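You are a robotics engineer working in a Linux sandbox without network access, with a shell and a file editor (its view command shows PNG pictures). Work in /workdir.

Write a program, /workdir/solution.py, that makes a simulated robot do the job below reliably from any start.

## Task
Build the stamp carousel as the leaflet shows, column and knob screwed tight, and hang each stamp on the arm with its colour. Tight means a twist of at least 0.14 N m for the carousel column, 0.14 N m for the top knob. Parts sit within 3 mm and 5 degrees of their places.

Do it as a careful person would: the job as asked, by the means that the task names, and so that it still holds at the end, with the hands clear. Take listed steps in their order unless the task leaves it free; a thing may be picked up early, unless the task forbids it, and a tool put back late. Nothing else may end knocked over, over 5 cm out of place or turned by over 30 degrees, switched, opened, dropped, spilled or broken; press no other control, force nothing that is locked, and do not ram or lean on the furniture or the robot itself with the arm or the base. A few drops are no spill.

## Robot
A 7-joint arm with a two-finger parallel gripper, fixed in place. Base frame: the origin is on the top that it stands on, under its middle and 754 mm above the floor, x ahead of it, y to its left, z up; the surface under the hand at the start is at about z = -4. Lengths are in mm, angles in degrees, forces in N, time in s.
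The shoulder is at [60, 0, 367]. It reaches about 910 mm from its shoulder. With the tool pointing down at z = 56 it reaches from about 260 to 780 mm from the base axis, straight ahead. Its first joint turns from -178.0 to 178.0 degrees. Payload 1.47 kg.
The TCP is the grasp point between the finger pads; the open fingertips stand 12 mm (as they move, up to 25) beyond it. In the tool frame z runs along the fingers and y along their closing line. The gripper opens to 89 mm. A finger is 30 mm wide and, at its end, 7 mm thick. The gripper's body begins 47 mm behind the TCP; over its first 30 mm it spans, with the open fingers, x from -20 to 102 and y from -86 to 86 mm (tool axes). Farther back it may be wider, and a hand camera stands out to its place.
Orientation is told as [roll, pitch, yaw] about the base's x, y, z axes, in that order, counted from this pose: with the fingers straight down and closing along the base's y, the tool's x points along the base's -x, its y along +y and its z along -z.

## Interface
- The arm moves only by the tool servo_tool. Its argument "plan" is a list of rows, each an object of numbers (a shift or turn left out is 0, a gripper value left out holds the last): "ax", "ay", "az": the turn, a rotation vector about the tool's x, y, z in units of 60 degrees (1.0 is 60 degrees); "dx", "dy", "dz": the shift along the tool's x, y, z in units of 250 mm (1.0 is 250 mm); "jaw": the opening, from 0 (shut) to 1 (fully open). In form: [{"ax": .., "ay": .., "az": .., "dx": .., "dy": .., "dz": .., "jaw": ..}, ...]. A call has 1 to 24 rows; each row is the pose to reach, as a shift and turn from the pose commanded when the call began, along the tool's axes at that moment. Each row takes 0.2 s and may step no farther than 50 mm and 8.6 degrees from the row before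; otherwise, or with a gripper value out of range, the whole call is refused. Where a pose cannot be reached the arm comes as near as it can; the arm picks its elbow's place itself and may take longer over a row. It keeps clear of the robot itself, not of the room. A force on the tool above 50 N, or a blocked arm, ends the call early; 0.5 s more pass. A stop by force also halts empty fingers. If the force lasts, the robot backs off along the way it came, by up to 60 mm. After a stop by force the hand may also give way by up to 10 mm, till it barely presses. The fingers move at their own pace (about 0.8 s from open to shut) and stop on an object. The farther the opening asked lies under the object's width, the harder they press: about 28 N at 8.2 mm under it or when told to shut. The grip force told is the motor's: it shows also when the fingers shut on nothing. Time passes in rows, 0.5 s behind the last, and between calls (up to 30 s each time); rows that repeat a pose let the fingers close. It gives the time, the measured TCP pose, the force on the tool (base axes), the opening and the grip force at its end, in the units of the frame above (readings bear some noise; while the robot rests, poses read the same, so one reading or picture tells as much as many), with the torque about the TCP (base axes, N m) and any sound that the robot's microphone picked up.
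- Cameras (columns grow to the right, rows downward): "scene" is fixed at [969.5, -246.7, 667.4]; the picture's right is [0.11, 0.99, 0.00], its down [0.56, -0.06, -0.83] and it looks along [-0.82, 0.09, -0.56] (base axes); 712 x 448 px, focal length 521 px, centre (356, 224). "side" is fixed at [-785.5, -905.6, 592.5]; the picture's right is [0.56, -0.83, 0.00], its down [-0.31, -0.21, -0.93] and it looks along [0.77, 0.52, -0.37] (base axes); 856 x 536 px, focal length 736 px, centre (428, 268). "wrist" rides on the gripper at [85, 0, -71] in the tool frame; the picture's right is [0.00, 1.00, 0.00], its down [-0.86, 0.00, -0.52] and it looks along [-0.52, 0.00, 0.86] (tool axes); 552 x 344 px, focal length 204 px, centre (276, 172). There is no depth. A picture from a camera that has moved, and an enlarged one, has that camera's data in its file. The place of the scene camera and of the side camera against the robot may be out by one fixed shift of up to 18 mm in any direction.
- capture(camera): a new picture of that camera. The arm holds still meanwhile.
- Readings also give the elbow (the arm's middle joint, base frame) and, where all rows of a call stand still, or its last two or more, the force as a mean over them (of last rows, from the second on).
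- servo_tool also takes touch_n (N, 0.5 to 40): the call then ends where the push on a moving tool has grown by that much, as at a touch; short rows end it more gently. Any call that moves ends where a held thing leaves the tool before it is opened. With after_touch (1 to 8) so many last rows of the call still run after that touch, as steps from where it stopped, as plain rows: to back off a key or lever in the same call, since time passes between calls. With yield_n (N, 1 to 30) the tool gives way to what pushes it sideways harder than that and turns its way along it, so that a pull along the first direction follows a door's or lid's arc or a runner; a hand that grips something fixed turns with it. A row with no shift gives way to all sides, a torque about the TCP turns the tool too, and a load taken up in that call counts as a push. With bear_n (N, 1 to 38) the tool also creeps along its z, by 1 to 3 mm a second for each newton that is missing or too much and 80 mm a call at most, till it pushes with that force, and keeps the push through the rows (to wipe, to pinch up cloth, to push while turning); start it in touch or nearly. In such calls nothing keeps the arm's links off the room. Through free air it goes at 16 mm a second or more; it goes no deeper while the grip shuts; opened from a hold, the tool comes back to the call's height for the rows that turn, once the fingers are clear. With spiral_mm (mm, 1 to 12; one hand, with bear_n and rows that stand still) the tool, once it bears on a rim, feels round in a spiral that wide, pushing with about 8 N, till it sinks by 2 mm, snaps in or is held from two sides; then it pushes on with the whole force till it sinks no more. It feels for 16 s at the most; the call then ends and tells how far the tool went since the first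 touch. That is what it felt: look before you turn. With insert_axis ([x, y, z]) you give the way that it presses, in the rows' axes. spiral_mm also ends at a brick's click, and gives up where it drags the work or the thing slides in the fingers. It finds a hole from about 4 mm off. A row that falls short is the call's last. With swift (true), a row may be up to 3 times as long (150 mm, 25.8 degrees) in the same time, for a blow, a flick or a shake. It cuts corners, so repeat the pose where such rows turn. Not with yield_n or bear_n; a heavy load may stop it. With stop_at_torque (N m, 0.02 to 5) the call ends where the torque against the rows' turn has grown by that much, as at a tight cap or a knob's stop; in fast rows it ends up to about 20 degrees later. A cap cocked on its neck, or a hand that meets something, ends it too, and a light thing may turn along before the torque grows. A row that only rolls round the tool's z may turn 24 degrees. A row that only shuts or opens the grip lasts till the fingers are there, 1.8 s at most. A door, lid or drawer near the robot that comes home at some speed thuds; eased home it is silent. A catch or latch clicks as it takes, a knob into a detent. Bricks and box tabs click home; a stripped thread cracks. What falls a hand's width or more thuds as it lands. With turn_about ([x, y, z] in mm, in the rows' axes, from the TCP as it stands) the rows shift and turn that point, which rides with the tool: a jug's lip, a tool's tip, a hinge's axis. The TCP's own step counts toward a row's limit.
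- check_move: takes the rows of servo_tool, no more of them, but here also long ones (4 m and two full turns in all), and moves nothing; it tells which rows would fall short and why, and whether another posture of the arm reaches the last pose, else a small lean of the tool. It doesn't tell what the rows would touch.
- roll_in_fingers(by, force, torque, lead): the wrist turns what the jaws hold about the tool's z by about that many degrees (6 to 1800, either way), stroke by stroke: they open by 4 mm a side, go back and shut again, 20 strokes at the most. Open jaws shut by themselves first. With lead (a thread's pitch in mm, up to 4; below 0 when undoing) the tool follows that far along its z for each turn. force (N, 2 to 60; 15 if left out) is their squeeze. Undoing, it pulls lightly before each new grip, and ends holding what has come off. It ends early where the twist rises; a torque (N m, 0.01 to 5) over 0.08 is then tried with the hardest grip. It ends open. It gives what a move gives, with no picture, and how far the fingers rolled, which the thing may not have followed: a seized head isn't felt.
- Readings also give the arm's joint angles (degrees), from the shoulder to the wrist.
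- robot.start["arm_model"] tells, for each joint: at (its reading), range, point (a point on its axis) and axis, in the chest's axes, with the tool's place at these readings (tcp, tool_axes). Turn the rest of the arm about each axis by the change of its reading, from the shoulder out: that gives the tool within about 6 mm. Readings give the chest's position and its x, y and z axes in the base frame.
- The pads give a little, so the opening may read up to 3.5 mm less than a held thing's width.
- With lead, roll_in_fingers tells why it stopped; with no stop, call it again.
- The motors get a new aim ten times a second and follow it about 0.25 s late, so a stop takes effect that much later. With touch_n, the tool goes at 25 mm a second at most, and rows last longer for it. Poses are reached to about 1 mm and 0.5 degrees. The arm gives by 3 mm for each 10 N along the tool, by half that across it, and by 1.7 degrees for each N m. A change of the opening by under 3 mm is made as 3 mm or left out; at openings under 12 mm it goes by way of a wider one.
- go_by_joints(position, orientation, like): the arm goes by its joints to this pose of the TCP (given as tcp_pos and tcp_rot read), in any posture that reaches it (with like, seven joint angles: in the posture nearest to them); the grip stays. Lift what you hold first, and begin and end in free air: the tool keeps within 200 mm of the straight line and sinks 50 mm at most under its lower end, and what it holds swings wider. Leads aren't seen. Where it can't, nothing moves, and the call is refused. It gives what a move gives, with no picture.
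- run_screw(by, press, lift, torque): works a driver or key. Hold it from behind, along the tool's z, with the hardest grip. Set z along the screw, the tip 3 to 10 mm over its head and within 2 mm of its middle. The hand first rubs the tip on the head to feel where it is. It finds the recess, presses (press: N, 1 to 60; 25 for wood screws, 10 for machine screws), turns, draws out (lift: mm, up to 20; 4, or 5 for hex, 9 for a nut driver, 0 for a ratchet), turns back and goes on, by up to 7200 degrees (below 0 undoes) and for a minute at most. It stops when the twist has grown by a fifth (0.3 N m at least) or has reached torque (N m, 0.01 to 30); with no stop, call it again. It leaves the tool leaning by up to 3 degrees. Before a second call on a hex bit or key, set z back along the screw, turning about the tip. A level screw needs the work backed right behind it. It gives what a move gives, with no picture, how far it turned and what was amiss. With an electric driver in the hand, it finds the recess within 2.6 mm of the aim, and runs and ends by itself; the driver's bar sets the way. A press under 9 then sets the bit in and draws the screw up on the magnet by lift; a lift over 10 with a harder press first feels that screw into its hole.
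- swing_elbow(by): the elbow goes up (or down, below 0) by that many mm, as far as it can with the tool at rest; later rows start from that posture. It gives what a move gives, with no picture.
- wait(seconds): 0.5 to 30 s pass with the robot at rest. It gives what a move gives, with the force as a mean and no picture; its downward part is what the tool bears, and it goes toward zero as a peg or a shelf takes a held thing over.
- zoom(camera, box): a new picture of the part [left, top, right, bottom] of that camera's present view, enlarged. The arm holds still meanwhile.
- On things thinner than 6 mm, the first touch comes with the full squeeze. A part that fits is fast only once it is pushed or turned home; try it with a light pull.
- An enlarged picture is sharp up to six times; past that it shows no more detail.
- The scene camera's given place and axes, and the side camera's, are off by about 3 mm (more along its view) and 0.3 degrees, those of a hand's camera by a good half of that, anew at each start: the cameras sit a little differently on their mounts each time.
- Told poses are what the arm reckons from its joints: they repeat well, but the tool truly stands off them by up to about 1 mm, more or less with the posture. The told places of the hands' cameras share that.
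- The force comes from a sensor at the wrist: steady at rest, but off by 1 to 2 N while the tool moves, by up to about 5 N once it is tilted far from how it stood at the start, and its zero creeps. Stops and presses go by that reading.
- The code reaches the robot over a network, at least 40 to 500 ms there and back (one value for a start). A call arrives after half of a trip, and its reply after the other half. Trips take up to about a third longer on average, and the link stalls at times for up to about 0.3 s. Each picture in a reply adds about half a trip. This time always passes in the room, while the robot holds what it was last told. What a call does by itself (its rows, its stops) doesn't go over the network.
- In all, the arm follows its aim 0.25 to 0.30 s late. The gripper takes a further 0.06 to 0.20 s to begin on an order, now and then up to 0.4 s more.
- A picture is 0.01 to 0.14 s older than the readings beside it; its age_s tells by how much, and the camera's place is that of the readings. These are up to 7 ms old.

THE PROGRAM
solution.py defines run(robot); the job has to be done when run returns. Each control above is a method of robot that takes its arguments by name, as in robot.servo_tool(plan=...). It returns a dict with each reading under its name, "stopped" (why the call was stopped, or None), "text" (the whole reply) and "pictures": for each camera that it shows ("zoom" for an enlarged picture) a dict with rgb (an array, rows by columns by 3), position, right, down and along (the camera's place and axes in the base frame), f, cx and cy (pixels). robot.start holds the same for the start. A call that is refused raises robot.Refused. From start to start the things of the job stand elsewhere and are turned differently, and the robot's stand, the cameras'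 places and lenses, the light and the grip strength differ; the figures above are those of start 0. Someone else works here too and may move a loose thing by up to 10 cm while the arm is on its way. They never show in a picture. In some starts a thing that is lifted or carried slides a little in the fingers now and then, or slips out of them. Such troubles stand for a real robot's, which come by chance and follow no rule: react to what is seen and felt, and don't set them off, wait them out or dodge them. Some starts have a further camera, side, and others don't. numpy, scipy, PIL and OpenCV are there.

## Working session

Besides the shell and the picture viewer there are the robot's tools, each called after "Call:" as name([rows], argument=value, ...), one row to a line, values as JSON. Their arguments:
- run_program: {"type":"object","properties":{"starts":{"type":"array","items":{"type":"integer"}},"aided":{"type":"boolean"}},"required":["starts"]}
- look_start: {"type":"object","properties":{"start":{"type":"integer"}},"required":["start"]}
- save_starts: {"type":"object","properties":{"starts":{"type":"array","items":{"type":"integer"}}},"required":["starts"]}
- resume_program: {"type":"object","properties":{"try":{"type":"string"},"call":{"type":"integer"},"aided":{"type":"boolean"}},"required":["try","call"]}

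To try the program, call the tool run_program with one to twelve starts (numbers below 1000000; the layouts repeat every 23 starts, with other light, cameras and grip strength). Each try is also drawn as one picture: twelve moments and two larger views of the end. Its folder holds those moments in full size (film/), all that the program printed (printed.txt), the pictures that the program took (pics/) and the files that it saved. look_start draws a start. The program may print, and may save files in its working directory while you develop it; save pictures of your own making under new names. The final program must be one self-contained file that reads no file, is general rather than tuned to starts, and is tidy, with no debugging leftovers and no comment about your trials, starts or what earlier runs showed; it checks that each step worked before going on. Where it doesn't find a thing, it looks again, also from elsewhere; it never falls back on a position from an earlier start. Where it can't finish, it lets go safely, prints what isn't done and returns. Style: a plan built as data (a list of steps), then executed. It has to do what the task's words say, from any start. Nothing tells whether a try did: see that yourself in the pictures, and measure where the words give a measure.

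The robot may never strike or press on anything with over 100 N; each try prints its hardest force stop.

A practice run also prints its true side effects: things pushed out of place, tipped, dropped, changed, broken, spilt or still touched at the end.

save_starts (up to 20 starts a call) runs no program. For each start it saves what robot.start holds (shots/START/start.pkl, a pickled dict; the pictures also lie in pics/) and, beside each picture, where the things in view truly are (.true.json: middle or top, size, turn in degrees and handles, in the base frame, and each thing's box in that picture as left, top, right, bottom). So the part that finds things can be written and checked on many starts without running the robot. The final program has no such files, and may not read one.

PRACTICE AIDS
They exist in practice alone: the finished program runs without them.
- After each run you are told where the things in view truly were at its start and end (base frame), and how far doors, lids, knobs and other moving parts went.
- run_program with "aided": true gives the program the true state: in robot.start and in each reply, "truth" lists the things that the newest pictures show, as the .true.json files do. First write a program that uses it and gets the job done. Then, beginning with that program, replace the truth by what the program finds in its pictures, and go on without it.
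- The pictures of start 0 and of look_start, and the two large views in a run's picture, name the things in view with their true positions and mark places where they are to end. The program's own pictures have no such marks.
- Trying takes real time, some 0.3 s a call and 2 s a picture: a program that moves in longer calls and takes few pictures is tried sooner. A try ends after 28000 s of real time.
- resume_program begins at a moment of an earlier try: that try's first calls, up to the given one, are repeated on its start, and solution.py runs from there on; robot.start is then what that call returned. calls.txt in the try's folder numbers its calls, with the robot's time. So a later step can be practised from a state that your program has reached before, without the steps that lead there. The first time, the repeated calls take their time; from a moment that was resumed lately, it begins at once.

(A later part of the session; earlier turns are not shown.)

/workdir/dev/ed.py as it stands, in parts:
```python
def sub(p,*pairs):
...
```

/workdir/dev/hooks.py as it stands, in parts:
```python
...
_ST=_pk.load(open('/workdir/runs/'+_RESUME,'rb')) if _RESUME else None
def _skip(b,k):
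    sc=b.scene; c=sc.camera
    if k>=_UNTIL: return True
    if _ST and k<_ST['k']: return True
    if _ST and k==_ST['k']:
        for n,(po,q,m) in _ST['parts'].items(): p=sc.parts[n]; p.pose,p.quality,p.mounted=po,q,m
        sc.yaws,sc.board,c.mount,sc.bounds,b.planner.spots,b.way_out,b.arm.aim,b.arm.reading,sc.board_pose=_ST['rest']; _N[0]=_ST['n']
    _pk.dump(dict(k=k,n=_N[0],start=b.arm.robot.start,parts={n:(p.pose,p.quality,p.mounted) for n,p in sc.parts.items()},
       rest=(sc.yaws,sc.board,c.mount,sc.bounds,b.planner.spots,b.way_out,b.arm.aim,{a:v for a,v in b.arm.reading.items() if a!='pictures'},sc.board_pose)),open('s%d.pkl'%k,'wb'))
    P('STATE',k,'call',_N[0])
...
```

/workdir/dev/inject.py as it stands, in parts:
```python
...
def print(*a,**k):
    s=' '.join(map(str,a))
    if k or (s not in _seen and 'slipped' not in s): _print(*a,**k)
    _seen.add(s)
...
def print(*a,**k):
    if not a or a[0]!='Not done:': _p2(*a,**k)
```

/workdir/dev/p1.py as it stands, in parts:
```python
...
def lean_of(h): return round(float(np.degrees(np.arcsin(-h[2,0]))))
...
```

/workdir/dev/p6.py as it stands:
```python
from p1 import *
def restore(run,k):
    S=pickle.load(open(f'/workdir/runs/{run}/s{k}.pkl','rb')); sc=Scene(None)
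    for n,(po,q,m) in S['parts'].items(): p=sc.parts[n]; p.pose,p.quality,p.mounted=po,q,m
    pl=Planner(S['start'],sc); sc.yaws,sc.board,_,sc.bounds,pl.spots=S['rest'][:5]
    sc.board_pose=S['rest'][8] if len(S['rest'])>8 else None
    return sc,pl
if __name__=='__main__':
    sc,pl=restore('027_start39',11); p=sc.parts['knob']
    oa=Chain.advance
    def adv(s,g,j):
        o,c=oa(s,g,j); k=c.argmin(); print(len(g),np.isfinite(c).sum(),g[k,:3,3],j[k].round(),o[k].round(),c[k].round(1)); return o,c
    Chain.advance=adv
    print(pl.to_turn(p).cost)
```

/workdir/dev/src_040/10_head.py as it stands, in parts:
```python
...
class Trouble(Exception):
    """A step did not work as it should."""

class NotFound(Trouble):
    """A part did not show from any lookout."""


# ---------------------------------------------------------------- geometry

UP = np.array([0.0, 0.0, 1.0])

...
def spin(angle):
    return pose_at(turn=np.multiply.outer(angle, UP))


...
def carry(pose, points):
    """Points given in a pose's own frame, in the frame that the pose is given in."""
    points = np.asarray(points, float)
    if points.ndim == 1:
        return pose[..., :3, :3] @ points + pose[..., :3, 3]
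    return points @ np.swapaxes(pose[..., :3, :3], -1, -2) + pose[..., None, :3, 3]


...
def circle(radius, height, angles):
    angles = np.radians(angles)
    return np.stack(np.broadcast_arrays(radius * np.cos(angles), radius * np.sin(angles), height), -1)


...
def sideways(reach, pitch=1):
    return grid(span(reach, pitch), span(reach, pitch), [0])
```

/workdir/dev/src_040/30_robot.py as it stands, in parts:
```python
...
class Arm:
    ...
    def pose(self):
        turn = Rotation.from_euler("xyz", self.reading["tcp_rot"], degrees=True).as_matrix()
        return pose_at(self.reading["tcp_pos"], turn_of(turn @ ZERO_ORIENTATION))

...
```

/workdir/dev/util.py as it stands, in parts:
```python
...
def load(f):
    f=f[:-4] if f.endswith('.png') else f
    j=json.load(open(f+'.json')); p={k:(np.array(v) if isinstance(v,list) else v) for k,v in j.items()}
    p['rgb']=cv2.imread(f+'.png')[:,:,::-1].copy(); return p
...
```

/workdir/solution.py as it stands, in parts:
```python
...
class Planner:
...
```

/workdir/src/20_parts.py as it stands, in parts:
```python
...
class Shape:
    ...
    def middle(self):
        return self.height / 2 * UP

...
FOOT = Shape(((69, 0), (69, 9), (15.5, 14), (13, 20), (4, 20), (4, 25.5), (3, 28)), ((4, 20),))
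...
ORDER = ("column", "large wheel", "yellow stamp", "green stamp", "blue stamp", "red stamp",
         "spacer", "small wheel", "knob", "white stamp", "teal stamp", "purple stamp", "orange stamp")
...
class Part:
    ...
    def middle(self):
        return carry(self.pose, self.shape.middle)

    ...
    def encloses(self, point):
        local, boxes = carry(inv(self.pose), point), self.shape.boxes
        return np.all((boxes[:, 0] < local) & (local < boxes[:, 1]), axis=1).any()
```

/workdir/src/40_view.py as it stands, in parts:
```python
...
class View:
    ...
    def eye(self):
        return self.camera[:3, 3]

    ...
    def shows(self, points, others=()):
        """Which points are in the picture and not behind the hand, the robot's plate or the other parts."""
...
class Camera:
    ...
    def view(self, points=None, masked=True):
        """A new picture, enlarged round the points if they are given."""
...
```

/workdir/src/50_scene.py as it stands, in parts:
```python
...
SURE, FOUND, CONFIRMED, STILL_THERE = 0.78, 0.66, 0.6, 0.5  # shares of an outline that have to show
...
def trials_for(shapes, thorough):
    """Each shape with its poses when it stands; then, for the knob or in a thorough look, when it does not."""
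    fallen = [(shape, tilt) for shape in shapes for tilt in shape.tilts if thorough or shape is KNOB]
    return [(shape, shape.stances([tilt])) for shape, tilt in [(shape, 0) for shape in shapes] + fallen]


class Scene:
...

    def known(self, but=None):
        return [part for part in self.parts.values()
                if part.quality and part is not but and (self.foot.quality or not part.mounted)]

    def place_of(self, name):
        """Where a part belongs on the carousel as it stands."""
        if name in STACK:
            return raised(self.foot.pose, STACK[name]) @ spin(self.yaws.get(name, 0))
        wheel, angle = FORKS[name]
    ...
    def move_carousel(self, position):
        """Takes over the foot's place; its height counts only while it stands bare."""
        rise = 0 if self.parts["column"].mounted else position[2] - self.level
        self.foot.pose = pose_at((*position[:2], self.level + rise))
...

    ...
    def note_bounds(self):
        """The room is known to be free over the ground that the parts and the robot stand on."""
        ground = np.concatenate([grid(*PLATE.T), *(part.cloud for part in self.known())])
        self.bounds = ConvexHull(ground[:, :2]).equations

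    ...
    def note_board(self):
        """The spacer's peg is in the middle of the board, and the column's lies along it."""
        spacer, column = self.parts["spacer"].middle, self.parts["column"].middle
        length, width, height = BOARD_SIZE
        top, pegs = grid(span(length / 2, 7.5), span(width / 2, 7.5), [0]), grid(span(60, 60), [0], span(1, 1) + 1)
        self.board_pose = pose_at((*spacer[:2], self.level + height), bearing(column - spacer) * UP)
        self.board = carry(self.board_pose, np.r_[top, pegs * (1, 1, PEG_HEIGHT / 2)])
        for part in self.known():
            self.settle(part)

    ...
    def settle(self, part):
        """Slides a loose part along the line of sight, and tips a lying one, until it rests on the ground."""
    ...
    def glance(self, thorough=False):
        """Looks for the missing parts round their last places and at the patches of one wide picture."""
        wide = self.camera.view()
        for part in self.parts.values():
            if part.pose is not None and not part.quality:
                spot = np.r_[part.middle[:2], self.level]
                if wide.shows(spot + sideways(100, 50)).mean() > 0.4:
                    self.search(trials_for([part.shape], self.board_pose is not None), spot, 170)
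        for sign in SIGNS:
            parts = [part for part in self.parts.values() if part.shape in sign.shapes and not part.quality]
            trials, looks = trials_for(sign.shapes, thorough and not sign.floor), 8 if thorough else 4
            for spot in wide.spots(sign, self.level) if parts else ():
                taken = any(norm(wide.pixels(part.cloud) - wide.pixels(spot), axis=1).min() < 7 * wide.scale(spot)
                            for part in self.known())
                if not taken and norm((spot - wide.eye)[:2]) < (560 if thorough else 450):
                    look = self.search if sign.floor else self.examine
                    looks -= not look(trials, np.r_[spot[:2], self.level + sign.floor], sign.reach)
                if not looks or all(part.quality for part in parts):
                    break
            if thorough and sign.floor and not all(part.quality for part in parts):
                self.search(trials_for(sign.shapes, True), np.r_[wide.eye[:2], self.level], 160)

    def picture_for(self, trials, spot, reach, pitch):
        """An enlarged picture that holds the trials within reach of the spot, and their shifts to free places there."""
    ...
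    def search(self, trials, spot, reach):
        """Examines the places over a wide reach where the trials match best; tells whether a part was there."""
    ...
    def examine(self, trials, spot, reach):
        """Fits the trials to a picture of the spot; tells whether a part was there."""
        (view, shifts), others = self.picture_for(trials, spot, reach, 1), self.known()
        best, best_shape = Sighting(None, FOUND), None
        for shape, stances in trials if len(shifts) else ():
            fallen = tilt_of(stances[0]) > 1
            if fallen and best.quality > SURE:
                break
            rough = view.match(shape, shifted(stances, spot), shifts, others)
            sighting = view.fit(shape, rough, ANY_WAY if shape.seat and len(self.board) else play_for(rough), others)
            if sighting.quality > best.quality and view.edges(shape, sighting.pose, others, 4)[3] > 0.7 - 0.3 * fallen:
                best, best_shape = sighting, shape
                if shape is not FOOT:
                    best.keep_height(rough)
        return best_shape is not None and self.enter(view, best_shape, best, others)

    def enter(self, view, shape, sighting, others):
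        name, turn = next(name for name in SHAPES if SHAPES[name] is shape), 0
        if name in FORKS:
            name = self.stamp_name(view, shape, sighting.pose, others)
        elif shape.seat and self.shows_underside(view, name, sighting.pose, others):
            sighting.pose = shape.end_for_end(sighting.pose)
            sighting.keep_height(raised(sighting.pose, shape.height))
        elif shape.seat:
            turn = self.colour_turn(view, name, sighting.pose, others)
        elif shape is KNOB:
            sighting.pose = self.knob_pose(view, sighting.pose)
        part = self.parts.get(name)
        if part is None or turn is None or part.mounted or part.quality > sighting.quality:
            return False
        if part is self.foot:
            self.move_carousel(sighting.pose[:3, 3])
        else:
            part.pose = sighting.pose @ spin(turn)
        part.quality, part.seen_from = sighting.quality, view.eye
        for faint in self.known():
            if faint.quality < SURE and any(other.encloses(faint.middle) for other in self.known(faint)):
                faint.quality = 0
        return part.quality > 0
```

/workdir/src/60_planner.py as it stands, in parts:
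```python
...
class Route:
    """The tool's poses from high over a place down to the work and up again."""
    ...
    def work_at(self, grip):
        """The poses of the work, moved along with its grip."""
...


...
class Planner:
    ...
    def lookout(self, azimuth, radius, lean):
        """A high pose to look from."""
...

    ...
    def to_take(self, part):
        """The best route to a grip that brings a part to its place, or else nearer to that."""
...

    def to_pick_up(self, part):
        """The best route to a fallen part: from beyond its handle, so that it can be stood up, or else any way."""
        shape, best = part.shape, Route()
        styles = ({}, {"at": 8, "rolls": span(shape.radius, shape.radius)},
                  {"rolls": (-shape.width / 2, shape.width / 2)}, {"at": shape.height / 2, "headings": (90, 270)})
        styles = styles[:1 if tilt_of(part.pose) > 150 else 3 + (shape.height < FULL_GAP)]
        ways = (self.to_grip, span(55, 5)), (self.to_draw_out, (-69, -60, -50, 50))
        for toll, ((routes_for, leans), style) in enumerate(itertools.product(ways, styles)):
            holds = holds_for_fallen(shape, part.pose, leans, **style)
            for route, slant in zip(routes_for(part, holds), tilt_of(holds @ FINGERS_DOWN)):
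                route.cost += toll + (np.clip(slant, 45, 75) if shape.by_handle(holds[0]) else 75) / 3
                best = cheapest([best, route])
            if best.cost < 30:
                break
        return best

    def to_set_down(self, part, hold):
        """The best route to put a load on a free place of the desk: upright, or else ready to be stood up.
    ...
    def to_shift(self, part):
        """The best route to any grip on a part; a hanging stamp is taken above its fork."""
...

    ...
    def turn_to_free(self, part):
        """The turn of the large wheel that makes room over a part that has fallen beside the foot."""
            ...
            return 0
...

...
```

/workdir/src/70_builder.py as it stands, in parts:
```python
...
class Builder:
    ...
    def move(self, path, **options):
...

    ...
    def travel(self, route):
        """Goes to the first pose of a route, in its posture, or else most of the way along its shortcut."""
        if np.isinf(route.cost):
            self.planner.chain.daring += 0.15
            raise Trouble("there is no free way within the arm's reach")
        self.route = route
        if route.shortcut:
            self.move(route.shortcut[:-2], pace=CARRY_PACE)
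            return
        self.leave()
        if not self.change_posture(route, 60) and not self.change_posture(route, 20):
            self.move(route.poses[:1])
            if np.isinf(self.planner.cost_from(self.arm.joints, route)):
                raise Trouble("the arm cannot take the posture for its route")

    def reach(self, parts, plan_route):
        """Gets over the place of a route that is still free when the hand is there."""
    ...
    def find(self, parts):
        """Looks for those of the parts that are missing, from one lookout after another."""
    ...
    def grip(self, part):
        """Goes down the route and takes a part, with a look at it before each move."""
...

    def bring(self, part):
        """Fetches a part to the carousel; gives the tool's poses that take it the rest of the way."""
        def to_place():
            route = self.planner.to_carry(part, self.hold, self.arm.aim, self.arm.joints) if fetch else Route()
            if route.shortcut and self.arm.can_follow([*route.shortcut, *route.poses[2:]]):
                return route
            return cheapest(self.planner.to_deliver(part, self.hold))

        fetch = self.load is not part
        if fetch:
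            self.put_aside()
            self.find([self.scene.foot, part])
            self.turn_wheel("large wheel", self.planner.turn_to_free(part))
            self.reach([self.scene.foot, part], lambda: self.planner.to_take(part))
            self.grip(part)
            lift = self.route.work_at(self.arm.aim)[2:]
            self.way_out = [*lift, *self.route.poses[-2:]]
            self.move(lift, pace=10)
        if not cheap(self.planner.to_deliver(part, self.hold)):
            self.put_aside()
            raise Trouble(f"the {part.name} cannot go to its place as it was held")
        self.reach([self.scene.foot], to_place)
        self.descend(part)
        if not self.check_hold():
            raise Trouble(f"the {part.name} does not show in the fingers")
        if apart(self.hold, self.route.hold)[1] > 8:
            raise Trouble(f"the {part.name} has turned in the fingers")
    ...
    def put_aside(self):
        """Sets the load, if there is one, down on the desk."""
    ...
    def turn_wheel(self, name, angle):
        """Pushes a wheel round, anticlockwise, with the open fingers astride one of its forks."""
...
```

```bash
cd /workdir; sed -n '203,211p;226,234p' runs/042_start224/log.txt | sed -E 's/  */ /g; s/servo t [0-9.]* //; s/stopped in row/row/; s/the force on the tool changed.*//; s/ \[(-?[0-9]+, ){6}-?[0-9]+\]//' | cut -c1-130; grep -h PULL runs/04*/log.txt runs/036*/log.txt | awk '{printf "%.0f/%.1f ", $3, $5}'
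```

```text
 221 #99 [227.0, -222.1, 218.0] F [0.0, 0.3, -1.0] Tz -0.01 gap 10.1 
 222 #100 wait t 144.7 [227.0, -222.2, 218.1] F [0.04, 0.26, -1.03] Tz -0.01 gap 10.1 
 224 #101 [226.5, -222.6, 207.4] F [0.0, 0.4, 0.3] Tz 0.0 gap 10.1 {'touch_n': 3} STOP row 14: 
 225 #102 [226.4, -222.1, 207.4] F [0.0, 0.0, 2.5] Tz -0.01 gap 10.1 
 228 #103 [224.5, -222.8, 207.4] F [-0.6, 0.6, 4.2] Tz -0.01 gap 10.1 
 229 #104 [224.5, -223.4, 210.7] F [-0.2, 0.1, -1.6] Tz -0.01 gap 10.1 
 230 #105 wait t 156.0 [224.8, -223.6, 210.9] F [-0.1, 0.22, -1.46] Tz -0.01 gap 10.1 
 231 #106 [224.9, -223.8, 207.5] F [0.2, 0.5, -1.3] Tz 0.0 gap 10.1 
 231 PULL 0.42999999999999994 height 6.1864268721615545
 253 #119 [225.4, -221.5, 217.4] F [0.1, 0.1, -1.3] Tz -0.01 gap 10.1 
 254 #120 wait t 179.5 [225.5, -221.3, 217.3] F [0.02, 0.06, -1.38] Tz -0.01 gap 10.1 
 257 #121 [224.5, -222.8, 203.9] F [0.2, -2.4, -2.0] Tz 0.0 gap 10.1 {'touch_n': 3} STOP row 15: 
 258 #122 [224.7, -222.8, 203.9] F [-1.8, -2.0, 1.5] Tz 0.01 gap 10.1 
 261 #123 [225.8, -222.2, 203.7] F [-4.9, -3.1, 1.7] Tz 0.02 gap 9.8 
 262 #124 [225.3, -220.4, 204.2] F [-0.1, -2.5, -8.9] Tz -0.03 gap 9.8 
 263 #125 wait t 191.1 [225.3, -220.4, 204.3] F [-0.16, -2.37, -8.95] Tz -0.02 gap 9.8 
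 264 #126 [226.1, -222.6, 203.7] F [-3.3, -0.9, -3.6] Tz 0.01 gap 9.8 
 264 PULL 7.569999999999999 height 3.0226959257787733
10/2.7 6/6.1 10/3.3 15/6.9 5/2.7 7/6.5 10/2.3 7/6.5 6/2.9 6/5.8 10/1.2 6/6.1 10/3.2 11/6.7 8/3.0 6/6.6 0/4.7 -0/4.3 11/2.7 12/6.7 11/3.0 9/6.7 10/2.9 6/6.5 6/2.0 11/2.5 6/6.3 0/4.2 0/6.2 8/3.0 8/6.7 4/3.1 12/6.5 6/3.2 7/6.3 11/2.9 7/6.7 6/2.9 7/6.1 11/2.7 8/6.3 6/3.1 7/5.3 11/2.8 6/5.8 11/2.5 6/2.9 6/6.7 7/2.8 0/16.8 6/5.9 6/2.3 6/6.2 0/3.8 10/3.5 1/17.3 -0/18.3 6/7.0 6/4.5 -0/17.3 1/19.3 6/6.7 0/3.9 10/2.7 11/6.6 6/4.1 8/5.5 5/2.9 -0/16.5 0/17.7 6/5.9 10/2.8 5/2.7 7/6.3 10/2.1 6/6.1 
```

```bash
cd /workdir; cp -r src dev/src_042; cat dev/ed.py; cat > dev/e.py <<'E'
from ed import sub
sub('50','''    def known(self, but=None):
        return [part for part in self.parts.values()
                if part.quality and part is not but and (self.foot.quality or not part.mounted)]
''','''    def known(self, but=None):
        return [part for part in self.parts.values()
                if part.quality and part is not but and (self.foot.quality or not part.mounted)]

    def certain(self):
        """The parts that have shown so well that nothing else need be sought in their places."""
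        return [part for part in self.known() if part.quality >= SURE]
''',
'''            if part.pose is not None and not part.quality:
                spot = np.r_[part.middle[:2], self.level]
                if wide.shows(spot + sideways(100, 50)).mean() > 0.4:
                    self.search(trials_for([part.shape], self.board_pose is not None), spot, 170)
''','''            if self.board_pose is not None and not part.quality:
                spot = np.r_[part.middle[:2], self.level]
                if wide.shows(spot + sideways(100, 50)).mean() > 0.4:
                    self.search(trials_for([part.shape], True), spot, 170)
''',
'''                            for part in self.known())
                if not taken''','''                            for part in self.certain())
                if not taken''',
'''        for part in self.known():
            shifts = shifts[''','''        for part in self.certain():
            shifts = shifts[''',
'''        for part in self.known():
            points = carry(part.pose, circle(FOOT''','''        for part in self.certain():
            points = carry(part.pose, circle(FOOT''',
'''self.picture_for(trials, spot, reach, 1), self.known()''','''self.picture_for(trials, spot, reach, 1), self.certain()''',
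'''        part = self.parts.get(name)
        if part is None or turn is None or part.mounted or part.quality > sighting.quality:
            return False
        if part is self.foot:
            self.move_carousel(sighting.pose[:3, 3])
        else:
            part.pose = sighting.pose @ spin(turn)
        part.quality, part.seen_from = sighting.quality, view.eye
        for faint in self.known():
            if faint.quality < SURE and any(other.encloses(faint.middle) for other in self.known(faint)):
                faint.quality = 0
        return part.quality > 0
''','''        part = self.parts.get(name)
        if part is None or turn is None or part.mounted or part.quality > sighting.quality:
            return False
        found = replace(part, pose=sighting.pose @ spin(turn), quality=sighting.quality)
        rivals = [other for other in self.known(part) if other.encloses(found.middle) or found.encloses(other.middle)]
        if found.quality < SURE and any(rival.quality > found.quality for rival in rivals):
            return False
        for rival in rivals:
            rival.quality *= rival.quality >= SURE
        if part is self.foot:
            self.move_carousel(found.pose[:3, 3])
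        else:
            part.pose = found.pose
        part.quality, part.seen_from = found.quality, view.eye
        return True
''',
'''    def enter(self, view, shape, sighting, others):
''','''    def enter(self, view, shape, sighting, others):
        """Notes a find unless it is faint and something has shown better in that place; tells whether it did."""
''')
sub('10','''class NotFound(Trouble):
    """A part did not show from any lookout."""
''','''class NotFound(Trouble):
    """A part did not show from any lookout."""


class NoWay(Trouble):
    """The hand cannot get to a place."""
''')
sub('60','''    def to_pick_up(self, part):''','''    def in_the_way_of(self, part):
        """The loose neighbour whose removal makes the most room to take a part; None if none can be removed."""
        costs = {}
        for other in self.scene.known(part):
            distance = norm((other.middle - part.middle)[:2]) - other.shape.radius - part.shape.height / 2
            if other.name in ORDER and not other.mounted and distance < 40 and np.isfinite(self.to_shift(other).cost):
                quality, other.quality = other.quality, 0
                costs[other] = min(self.to_take(part).cost, 99) + distance / 10
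                other.quality = quality
        return min(costs, key=costs.get, default=None)

    def to_pick_up(self, part):''')
sub('70','''            raise Trouble("there is no free way''','''            raise NoWay("there is no free way''',
'''    def bring(self, part):''','''    def take(self, part):
        """Grips a part at the end of the route and lifts it."""
        self.grip(part)
        lift = self.route.work_at(self.arm.aim)[2:]
        self.way_out = [*lift, *self.route.poses[-2:]]
        self.move(lift, pace=10)

    def fetch(self, part):
        """Picks a part up. Where the hand has no room for that, a neighbour is set aside for the next try."""
        self.put_aside()
        self.find([self.scene.foot, part])
        self.turn_wheel("large wheel", self.planner.turn_to_free(part))
        try:
            self.reach([self.scene.foot, part], lambda: self.planner.to_take(part))
        except NoWay:
            if neighbour := self.planner.in_the_way_of(part):
                self.reach([neighbour], lambda: self.planner.to_shift(neighbour))
                self.take(neighbour)
                self.put_aside()
            raise
        self.take(part)

    def bring(self, part):''',
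'''self.arm.joints) if fetch else Route()''','''self.arm.joints) if fresh else Route()''',
'''        fetch = self.load is not part
        if fetch:
            self.put_aside()
            self.find([self.scene.foot, part])
            self.turn_wheel("large wheel", self.planner.turn_to_free(part))
            self.reach([self.scene.foot, part], lambda: self.planner.to_take(part))
            self.grip(part)
            lift = self.route.work_at(self.arm.aim)[2:]
            self.way_out = [*lift, *self.route.poses[-2:]]
            self.move(lift, pace=10)
''','''        fresh = self.load is not part
        if fresh:
            self.fetch(part)
''')
E
cd dev; python e.py; cd ..; ls runs/042_start222/*.pkl; python -c "
import pickle
for k in (5,6): print(pickle.load(open('runs/042_start222/s%d.pkl'%k,'rb'))['n'])"; ./mk; awk 'length>120 && !/#DEV/' src/*.py
```

```text
def sub(p,*pairs):
    import glob
    p=glob.glob('/workdir/src/%s*'%p)[0] if p[0].isdigit() else p
    s=open(p).read()
    for a,b in zip(pairs[::2],pairs[1::2]):
        if isinstance(a,tuple):
            i=s.index(a[0]); j=s.index(a[1],i+1) if a[1] else len(s); s=s[:i]+b+s[j:]
        else:
            assert s.count(a)==1,(p,a,s.count(a))
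            s=s.replace(a,b)
    open(p,'w').write(s)
runs/042_start222/err.pkl
runs/042_start222/fits.pkl
runs/042_start222/s0.pkl
runs/042_start222/s1.pkl
runs/042_start222/s2.pkl
runs/042_start222/s3.pkl
runs/042_start222/s4.pkl
runs/042_start222/s5.pkl
219Traceback (most recent call last):
  File "<string>", line 3, in <module>
    for k in (5,6): print(pickle.load(open('runs/042_start222/s%d.pkl'%k,'rb'))['n'])
                                      ~~~~^^^^^^^^^^^^^^^^^^^^^^^^^^^^^^^^^^^^
FileNotFoundError: [Errno 2] No such file or directory: 'runs/042_start222/s6.pkl'
```

```bash
cd /workdir; ./mk 042_start222/s5.pkl 6
```

```text
(no output)
```

Call:
resume_program(try="042_start222", call=219)

```text
start 222: the program crashed; ended at 344 s after 0 calls; force stops 0; side effects: none; picture: runs/043_start222/film.png
truly, at the start (base frame, mm): carousel foot middle [341.0, 2.0, 12.0], turned 102.0 degrees; spacer tube middle [196.0, 341.0, 46.0], turned -73.0 degrees; round stamp middle [172.0, -360.0, 31.0], turned -85.0 degrees; round stamp middle [94.0, -268.0, 31.0], turned -42.0 degrees; round stamp middle [505.0, -379.0, 31.0], turned -99.0 degrees; round stamp middle [313.0, -251.0, 31.0], turned 23.0 degrees; large wheel middle [196.0, 204.0, 9.0], turned -78.0 degrees; round stamp middle [413.0, -381.0, 31.0], turned -100.0 degrees; round stamp middle [358.0, -214.0, 31.0], turned -64.0 degrees; round stamp middle [424.0, -257.0, 31.0], turned 155.0 degrees; round stamp middle [472.0, -322.0, 31.0], turned 152.0 degrees; small wheel middle [437.0, -157.0, 9.0], turned 15.0 degrees; carousel column middle [139.0, 323.0, 110.0], turned -73.0 degrees; top knob middle [276.0, 438.0, 8.0], turned 166.0 degrees; leaflet middle [470.0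, 293.0, 130.0], turned -77.0 degrees; peg board middle [196.0, 341.0, 13.0], turned -73.0 degrees
truly, at the end (base frame, mm): carousel foot middle [342.0, 2.0, 12.0], turned 102.0 degrees; spacer tube middle [196.0, 340.0, 46.0], turned -73.0 degrees; round stamp middle [172.0, -360.0, 31.0], turned -85.0 degrees; round stamp middle [94.0, -268.0, 31.0], turned -42.0 degrees; round stamp middle [505.0, -379.0, 31.0], turned -99.0 degrees; round stamp middle [296.0, 47.0, 81.0], turned -152.0 degrees; large wheel middle [341.0, 1.0, 104.0], turned -135.0 degrees; round stamp middle [413.0, -381.0, 31.0], turned -100.0 degrees; round stamp middle [358.0, -214.0, 31.0], turned -64.0 degrees; round stamp middle [424.0, -257.0, 31.0], turned 155.0 degrees; round stamp middle [472.0, -322.0, 31.0], turned 152.0 degrees; small wheel middle [437.0, -157.0, 9.0], turned 15.0 degrees; carousel column middle [342.0, 2.0, 118.0], turned 112.0 degrees; top knob middle [276.0, 438.0, 8.0], turned 166.0 degrees; leaflet middle [470.0, 293.0, 130.0], turned -77.0 degrees; peg board middle [196.0, 340.0, 13.0], turned -73.0 degrees
truly, parts that move: neighbouring cable flap turns from 0 (shut) to 105 (open) degrees: 93.2 at the start, 93.2 to 93.2 on the way, 93.2 at the end
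Traceback (most recent call last):
  File "solution.py", line 2210, in run
    try: _run(_Rob(robot))
         ~~~~^^^^^^^^^^^^^
  File "solution.py", line 2154, in run
    trouble = attempt(builder, step)
  File "solution.py", line 2137, in attempt
    step.action(builder, *step.arguments)
    ~~~~~~~~~~~^^^^^^^^^^^^^^^^^^^^^^^^^^
  File "solution.py", line 2067, in hang
    self.find([self.scene.foot, part])
    ~~~~~~~~~^^^^^^^^^^^^^^^^^^^^^^^^^
  File "solution.py", line 1791, in find
    self.scene.settle(part)
    ~~~~~~~~~~~~~~~~~^^^^^^
  File "solution.py", line 964, in settle
    ray, across = part.middle - part.seen_from, unit(np.cross(UP, part.pose[:3, 2]))
                  ~~~~~~~~~~~~^~~~~~~~~~~~~~~~
TypeError: unsupported operand type(s) for -: 'float' and 'NoneType'
```

```bash
cd /workdir; sed -i 's/p.pose,p.quality,p.mounted=po,q,m$/p.pose,p.quality,p.mounted=po,q,m; p.seen_from=p.middle+400*UP/' dev/hooks.py; ./mk 042_start222/s5.pkl 6
```

```text
(no output)
```

Call:
resume_program(try="042_start222", call=219)

```text
start 222: the program ran to its end; ended at 393 s after 33 calls; force stops 0; side effects: none; picture: runs/044_start222/film.png
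truly, at the start (base frame, mm): carousel foot middle [341.0, 2.0, 12.0], turned 102.0 degrees; spacer tube middle [196.0, 341.0, 46.0], turned -73.0 degrees; round stamp middle [172.0, -360.0, 31.0], turned -85.0 degrees; round stamp middle [94.0, -268.0, 31.0], turned -42.0 degrees; round stamp middle [505.0, -379.0, 31.0], turned -99.0 degrees; round stamp middle [313.0, -251.0, 31.0], turned 23.0 degrees; large wheel middle [196.0, 204.0, 9.0], turned -78.0 degrees; round stamp middle [413.0, -381.0, 31.0], turned -100.0 degrees; round stamp middle [358.0, -214.0, 31.0], turned -64.0 degrees; round stamp middle [424.0, -257.0, 31.0], turned 155.0 degrees; round stamp middle [472.0, -322.0, 31.0], turned 152.0 degrees; small wheel middle [437.0, -157.0, 9.0], turned 15.0 degrees; carousel column middle [139.0, 323.0, 110.0], turned -73.0 degrees; top knob middle [276.0, 438.0, 8.0], turned 166.0 degrees; leaflet middle [470.0, 293.0, 130.0], turned -77.0 degrees; peg board middle [196.0, 341.0, 13.0], turned -73.0 degrees
truly, at the end (base frame, mm): carousel foot middle [342.0, 2.0, 12.0], turned 102.0 degrees; spacer tube middle [196.0, 340.0, 46.0], turned -73.0 degrees; round stamp middle [172.0, -360.0, 31.0], turned -85.0 degrees; round stamp middle [94.0, -268.0, 31.0], turned -42.0 degrees; round stamp middle [387.0, 46.0, 82.0], turned -49.0 degrees; round stamp middle [296.0, 47.0, 82.0], turned -150.0 degrees; large wheel middle [342.0, 2.0, 104.0], turned -135.0 degrees; round stamp middle [413.0, -381.0, 31.0], turned -100.0 degrees; round stamp middle [358.0, -214.0, 31.0], turned -64.0 degrees; round stamp middle [424.0, -257.0, 31.0], turned 155.0 degrees; round stamp middle [472.0, -322.0, 31.0], turned 152.0 degrees; small wheel middle [437.0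, -157.0, 9.0], turned 15.0 degrees; carousel column middle [342.0, 2.0, 118.0], turned 112.0 degrees; top knob middle [276.0, 438.0, 8.0], turned 166.0 degrees; leaflet middle [470.0, 293.0, 130.0], turned -77.0 degrees; neighbouring cable flap middle [636.0, -160.0, 37.0], turned to 93.2 degrees (shut 0.0, open 105.0)
truly, parts that move: neighbouring cable flap turns from 0 (shut) to 105 (open) degrees: 93.2 at the start, 93.2 to 93.2 on the way, 93.2 at the end
```

```bash
cd /workdir; python - <<'E'
s=open('dev/hooks.py').read()
s=s.replace("_N[0]=_ST['n']\n","_N[0]=_ST['n']\n        if _ST.get('live'): b.arm.reading=b.arm.robot._r.start; b.arm.aim=b.arm.pose; b.way_out=[]\n")
open('dev/hooks.py','w').write(s)
E
cat > dev/lost.py <<'E'
"""lost.py RUN k call part x y : state in which that part is missing, at a later call (a go_by_joints)"""
import pickle,sys,numpy as np
run,k,n,name,x,y=sys.argv[1:]
S=pickle.load(open(f'/workdir/runs/{run}/s{k}.pkl','rb')); p=np.eye(4); p[:3,3]=float(x),float(y),S['parts']['foot'][0][2,3]
S['parts'][name]=(p,0,False); S['n']=int(n); S['live']=1
pickle.dump(S,open(f'/workdir/runs/{run}/x.pkl','wb'))
E
python dev/lost.py 042_start222 5 241 'green stamp' 470 -201; ./mk 042_start222/x.pkl 6
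```

```text
(no output)
```

Call:
resume_program(try="042_start222", call=241)

```text
start 222: the program ran to its end; ended at 867 s after 259 calls; force stops 0; side effects: none; picture: runs/045_start222/film.png
truly, at the start (base frame, mm): carousel foot middle [341.0, 2.0, 12.0], turned 102.0 degrees; spacer tube middle [196.0, 341.0, 46.0], turned -73.0 degrees; round stamp middle [172.0, -360.0, 31.0], turned -85.0 degrees; round stamp middle [94.0, -268.0, 31.0], turned -42.0 degrees; round stamp middle [505.0, -379.0, 31.0], turned -99.0 degrees; round stamp middle [313.0, -251.0, 31.0], turned 23.0 degrees; large wheel middle [196.0, 204.0, 9.0], turned -78.0 degrees; round stamp middle [413.0, -381.0, 31.0], turned -100.0 degrees; round stamp middle [358.0, -214.0, 31.0], turned -64.0 degrees; round stamp middle [424.0, -257.0, 31.0], turned 155.0 degrees; round stamp middle [472.0, -322.0, 31.0], turned 152.0 degrees; small wheel middle [437.0, -157.0, 9.0], turned 15.0 degrees; carousel column middle [139.0, 323.0, 110.0], turned -73.0 degrees; top knob middle [276.0, 438.0, 8.0], turned 166.0 degrees; leaflet middle [470.0, 293.0, 130.0], turned -77.0 degrees; peg board middle [196.0, 341.0, 13.0], turned -73.0 degrees
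truly, at the end (base frame, mm): carousel foot middle [342.0, 2.0, 12.0], turned 102.0 degrees; spacer tube middle [196.0, 340.0, 46.0], turned -73.0 degrees; round stamp middle [172.0, -360.0, 31.0], turned -85.0 degrees; round stamp middle [94.0, -268.0, 31.0], turned -42.0 degrees; round stamp middle [570.0, -316.0, -67.0], turned -97.0 degrees; round stamp middle [296.0, 47.0, 81.0], turned -152.0 degrees; large wheel middle [341.0, 1.0, 104.0], turned -135.0 degrees; round stamp middle [413.0, -381.0, 31.0], turned -100.0 degrees; round stamp middle [358.0, -214.0, 31.0], turned -64.0 degrees; round stamp middle [424.0, -257.0, 31.0], turned 155.0 degrees; round stamp middle [472.0, -322.0, 31.0], turned 152.0 degrees; small wheel middle [436.0, -156.0, 9.0], turned 15.0 degrees; carousel column middle [342.0, 2.0, 118.0], turned 112.0 degrees; top knob middle [276.0, 438.0, 8.0], turned 166.0 degrees
truly, parts that move: neighbouring cable flap turns from 0 (shut) to 105 (open) degrees: 93.2 at the start, 93.2 to 93.2 on the way, 93.2 at the end
hang the green stamp - not found: green stamp
hang the green stamp - not found: green stamp
Stopped: not found: green stamp.
Not done: hang the green stamp; hang the blue stamp; hang the red stamp; slide on the spacer; slide on the small wheel; screw on the knob; tighten the knob; hang the white stamp; hang the teal stamp; hang the purple stamp; hang the orange stamp; inspect the carousel
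```

```bash
cd /workdir/dev; cat inject.py | head -40; cat > p14.py <<'E'
from p6 import *
run='042_start222'
F=[f for f in pickle.load(open(f'/workdir/runs/{run}/fits.pkl','rb')) if f[0]==244 and f[10]>.7]
sc,pl=restore(run,5); p=sc.parts['green stamp']; p.pose=F[-1][9]; p.seen_from=(F[-1][2]@F[-1][3])[:3,3]; sc.settle(p)
t=time.time(); print(pl.to_take(p).cost,time.time()-t)
o=pl.in_the_way_of(p); print(o.name,time.time()-t)
r=pl.to_shift(o); print(r.cost,lean_of(o.pose@r.hold)); d=pl.to_set_down(o,r.hold); o.pose=d.poses[3]@inv(r.hold); print(d.cost,o.middle,time.time()-t)
r=pl.to_take(p); print(r.cost,lean_of(p.pose@r.hold))
E
python p14.py
```

```text
_otravel=Builder.travel
def _travel(b,route):
    if 'drops' not in _S:
        _S['rng']=rng=np.random.default_rng(int(b.scene.camera.first['rgb'].sum()))
        _S['drops']=[*rng.choice(list(FORKS),2,replace=False),'knob','spacer',*rng.choice(['column','large wheel','small wheel'],1)]
    if route.shortcut and b.load.name in _S['drops']:
        _S['drops'].remove(b.load.name); k=_S['rng'].choice([1,1,2,2,3,3,4,5])
        b.route=route; b.move(route.shortcut[:k],pace=CARRY_PACE)
        d,a=apart(b.arm.aim,route.shortcut[k]); n=int(max(d/20,a/8))+1
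        rows=b.arm.rows(inv(b.arm.aim)@between(b.arm.aim,route.shortcut[k],np.arange(1,n+1)/n))
        for r in rows[-3:]: r['jaw']=(b.load.shape.width+7)/89
        b.arm.reading=b.arm.robot.servo_tool(plan=rows[:24]); b.arm.aim=b.arm.pose; b.track_load()
        P('INJECT',b.load.name,b.load.middle); print('INJECT',b.load.name,b.load.middle.round())
        b.arm.set_gap(0); b.track_load()
    return _otravel(b,route)
Builder.travel=_travel
_of=Builder.find
def _find(b,parts):
    if _S.get('nf') in [p.name for p in parts if not p.quality]: raise Trouble('not found')
    try: _of(b,parts)
    except Trouble as e: _S['nf']=str(e)[11:]; raise
Builder.find=_find
_oatt=attempt
def attempt(b,step):
    t=_oatt(b,step)
    if t and 'hang' in step.text: print('FAILED',step.text); FORKS.pop(step.arguments[0]); return None
    return t
_print=print; _seen=set()
def print(*a,**k):
    s=' '.join(map(str,a))
    if k or (s not in _seen and 'slipped' not in s): _print(*a,**k)
    _seen.add(s)
_p2=print
def print(*a,**k):
    if not a or a[0]!='Not done:': _p2(*a,**k)
inf 3.65460205078125
purple stamp 27.440159797668457
9.073058897603593 0
0.011288531682149359 [ 360.   -330.     31.26] 35.05820155143738
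35.3440687904497 -53
```

```bash
cd /workdir; ./mk 042_start222/s5.pkl 6; cat >> solution.py <<'E'
_ot=Planner.to_take
def _tt(s,p):
    if 'once' not in _S: _S['once']=1; return Route()
    return _ot(s,p)
Planner.to_take=_tt
E
```

```text
(no output)
```

Call:
resume_program(try="042_start222", call=219)

```text
start 222: the program ran to its end; ended at 443 s after 63 calls; force stops 0; side effects: none; picture: runs/046_start222/film.png
truly, at the start (base frame, mm): carousel foot middle [341.0, 2.0, 12.0], turned 102.0 degrees; spacer tube middle [196.0, 341.0, 46.0], turned -73.0 degrees; round stamp middle [172.0, -360.0, 31.0], turned -85.0 degrees; round stamp middle [94.0, -268.0, 31.0], turned -42.0 degrees; round stamp middle [505.0, -379.0, 31.0], turned -99.0 degrees; round stamp middle [313.0, -251.0, 31.0], turned 23.0 degrees; large wheel middle [196.0, 204.0, 9.0], turned -78.0 degrees; round stamp middle [413.0, -381.0, 31.0], turned -100.0 degrees; round stamp middle [358.0, -214.0, 31.0], turned -64.0 degrees; round stamp middle [424.0, -257.0, 31.0], turned 155.0 degrees; round stamp middle [472.0, -322.0, 31.0], turned 152.0 degrees; small wheel middle [437.0, -157.0, 9.0], turned 15.0 degrees; carousel column middle [139.0, 323.0, 110.0], turned -73.0 degrees; top knob middle [276.0, 438.0, 8.0], turned 166.0 degrees; leaflet middle [470.0, 293.0, 130.0], turned -77.0 degrees; peg board middle [196.0, 341.0, 13.0], turned -73.0 degrees
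truly, at the end (base frame, mm): carousel foot middle [342.0, 2.0, 12.0], turned 102.0 degrees; spacer tube middle [196.0, 340.0, 46.0], turned -73.0 degrees; round stamp middle [172.0, -360.0, 31.0], turned -85.0 degrees; round stamp middle [94.0, -268.0, 31.0], turned -42.0 degrees; round stamp middle [387.0, 46.0, 82.0], turned -47.0 degrees; round stamp middle [296.0, 47.0, 82.0], turned -149.0 degrees; large wheel middle [342.0, 2.0, 104.0], turned -136.0 degrees; round stamp middle [413.0, -381.0, 31.0], turned -100.0 degrees; round stamp middle [358.0, -214.0, 31.0], turned -64.0 degrees; round stamp middle [424.0, -257.0, 31.0], turned 155.0 degrees; round stamp middle [210.0, 240.0, 31.0], turned -87.0 degrees; small wheel middle [437.0, -157.0, 9.0], turned 15.0 degrees; carousel column middle [342.0, 2.0, 118.0], turned 112.0 degrees; top knob middle [276.0, 438.0, 8.0], turned 166.0 degrees; leaflet middle [470.0, 293.0, 130.0], turned -77.0 degrees; neighbouring cable flap middle [636.0, -160.0, 37.0], turned to 93.2 degrees (shut 0.0, open 105.0)
truly, parts that move: neighbouring cable flap turns from 0 (shut) to 105 (open) degrees: 93.2 at the start, 93.2 to 93.2 on the way, 93.2 at the end
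hang the green stamp - there is no free way within the arm's reach
```

```bash
cd /workdir; ./mk
```

```text
(no output)
```

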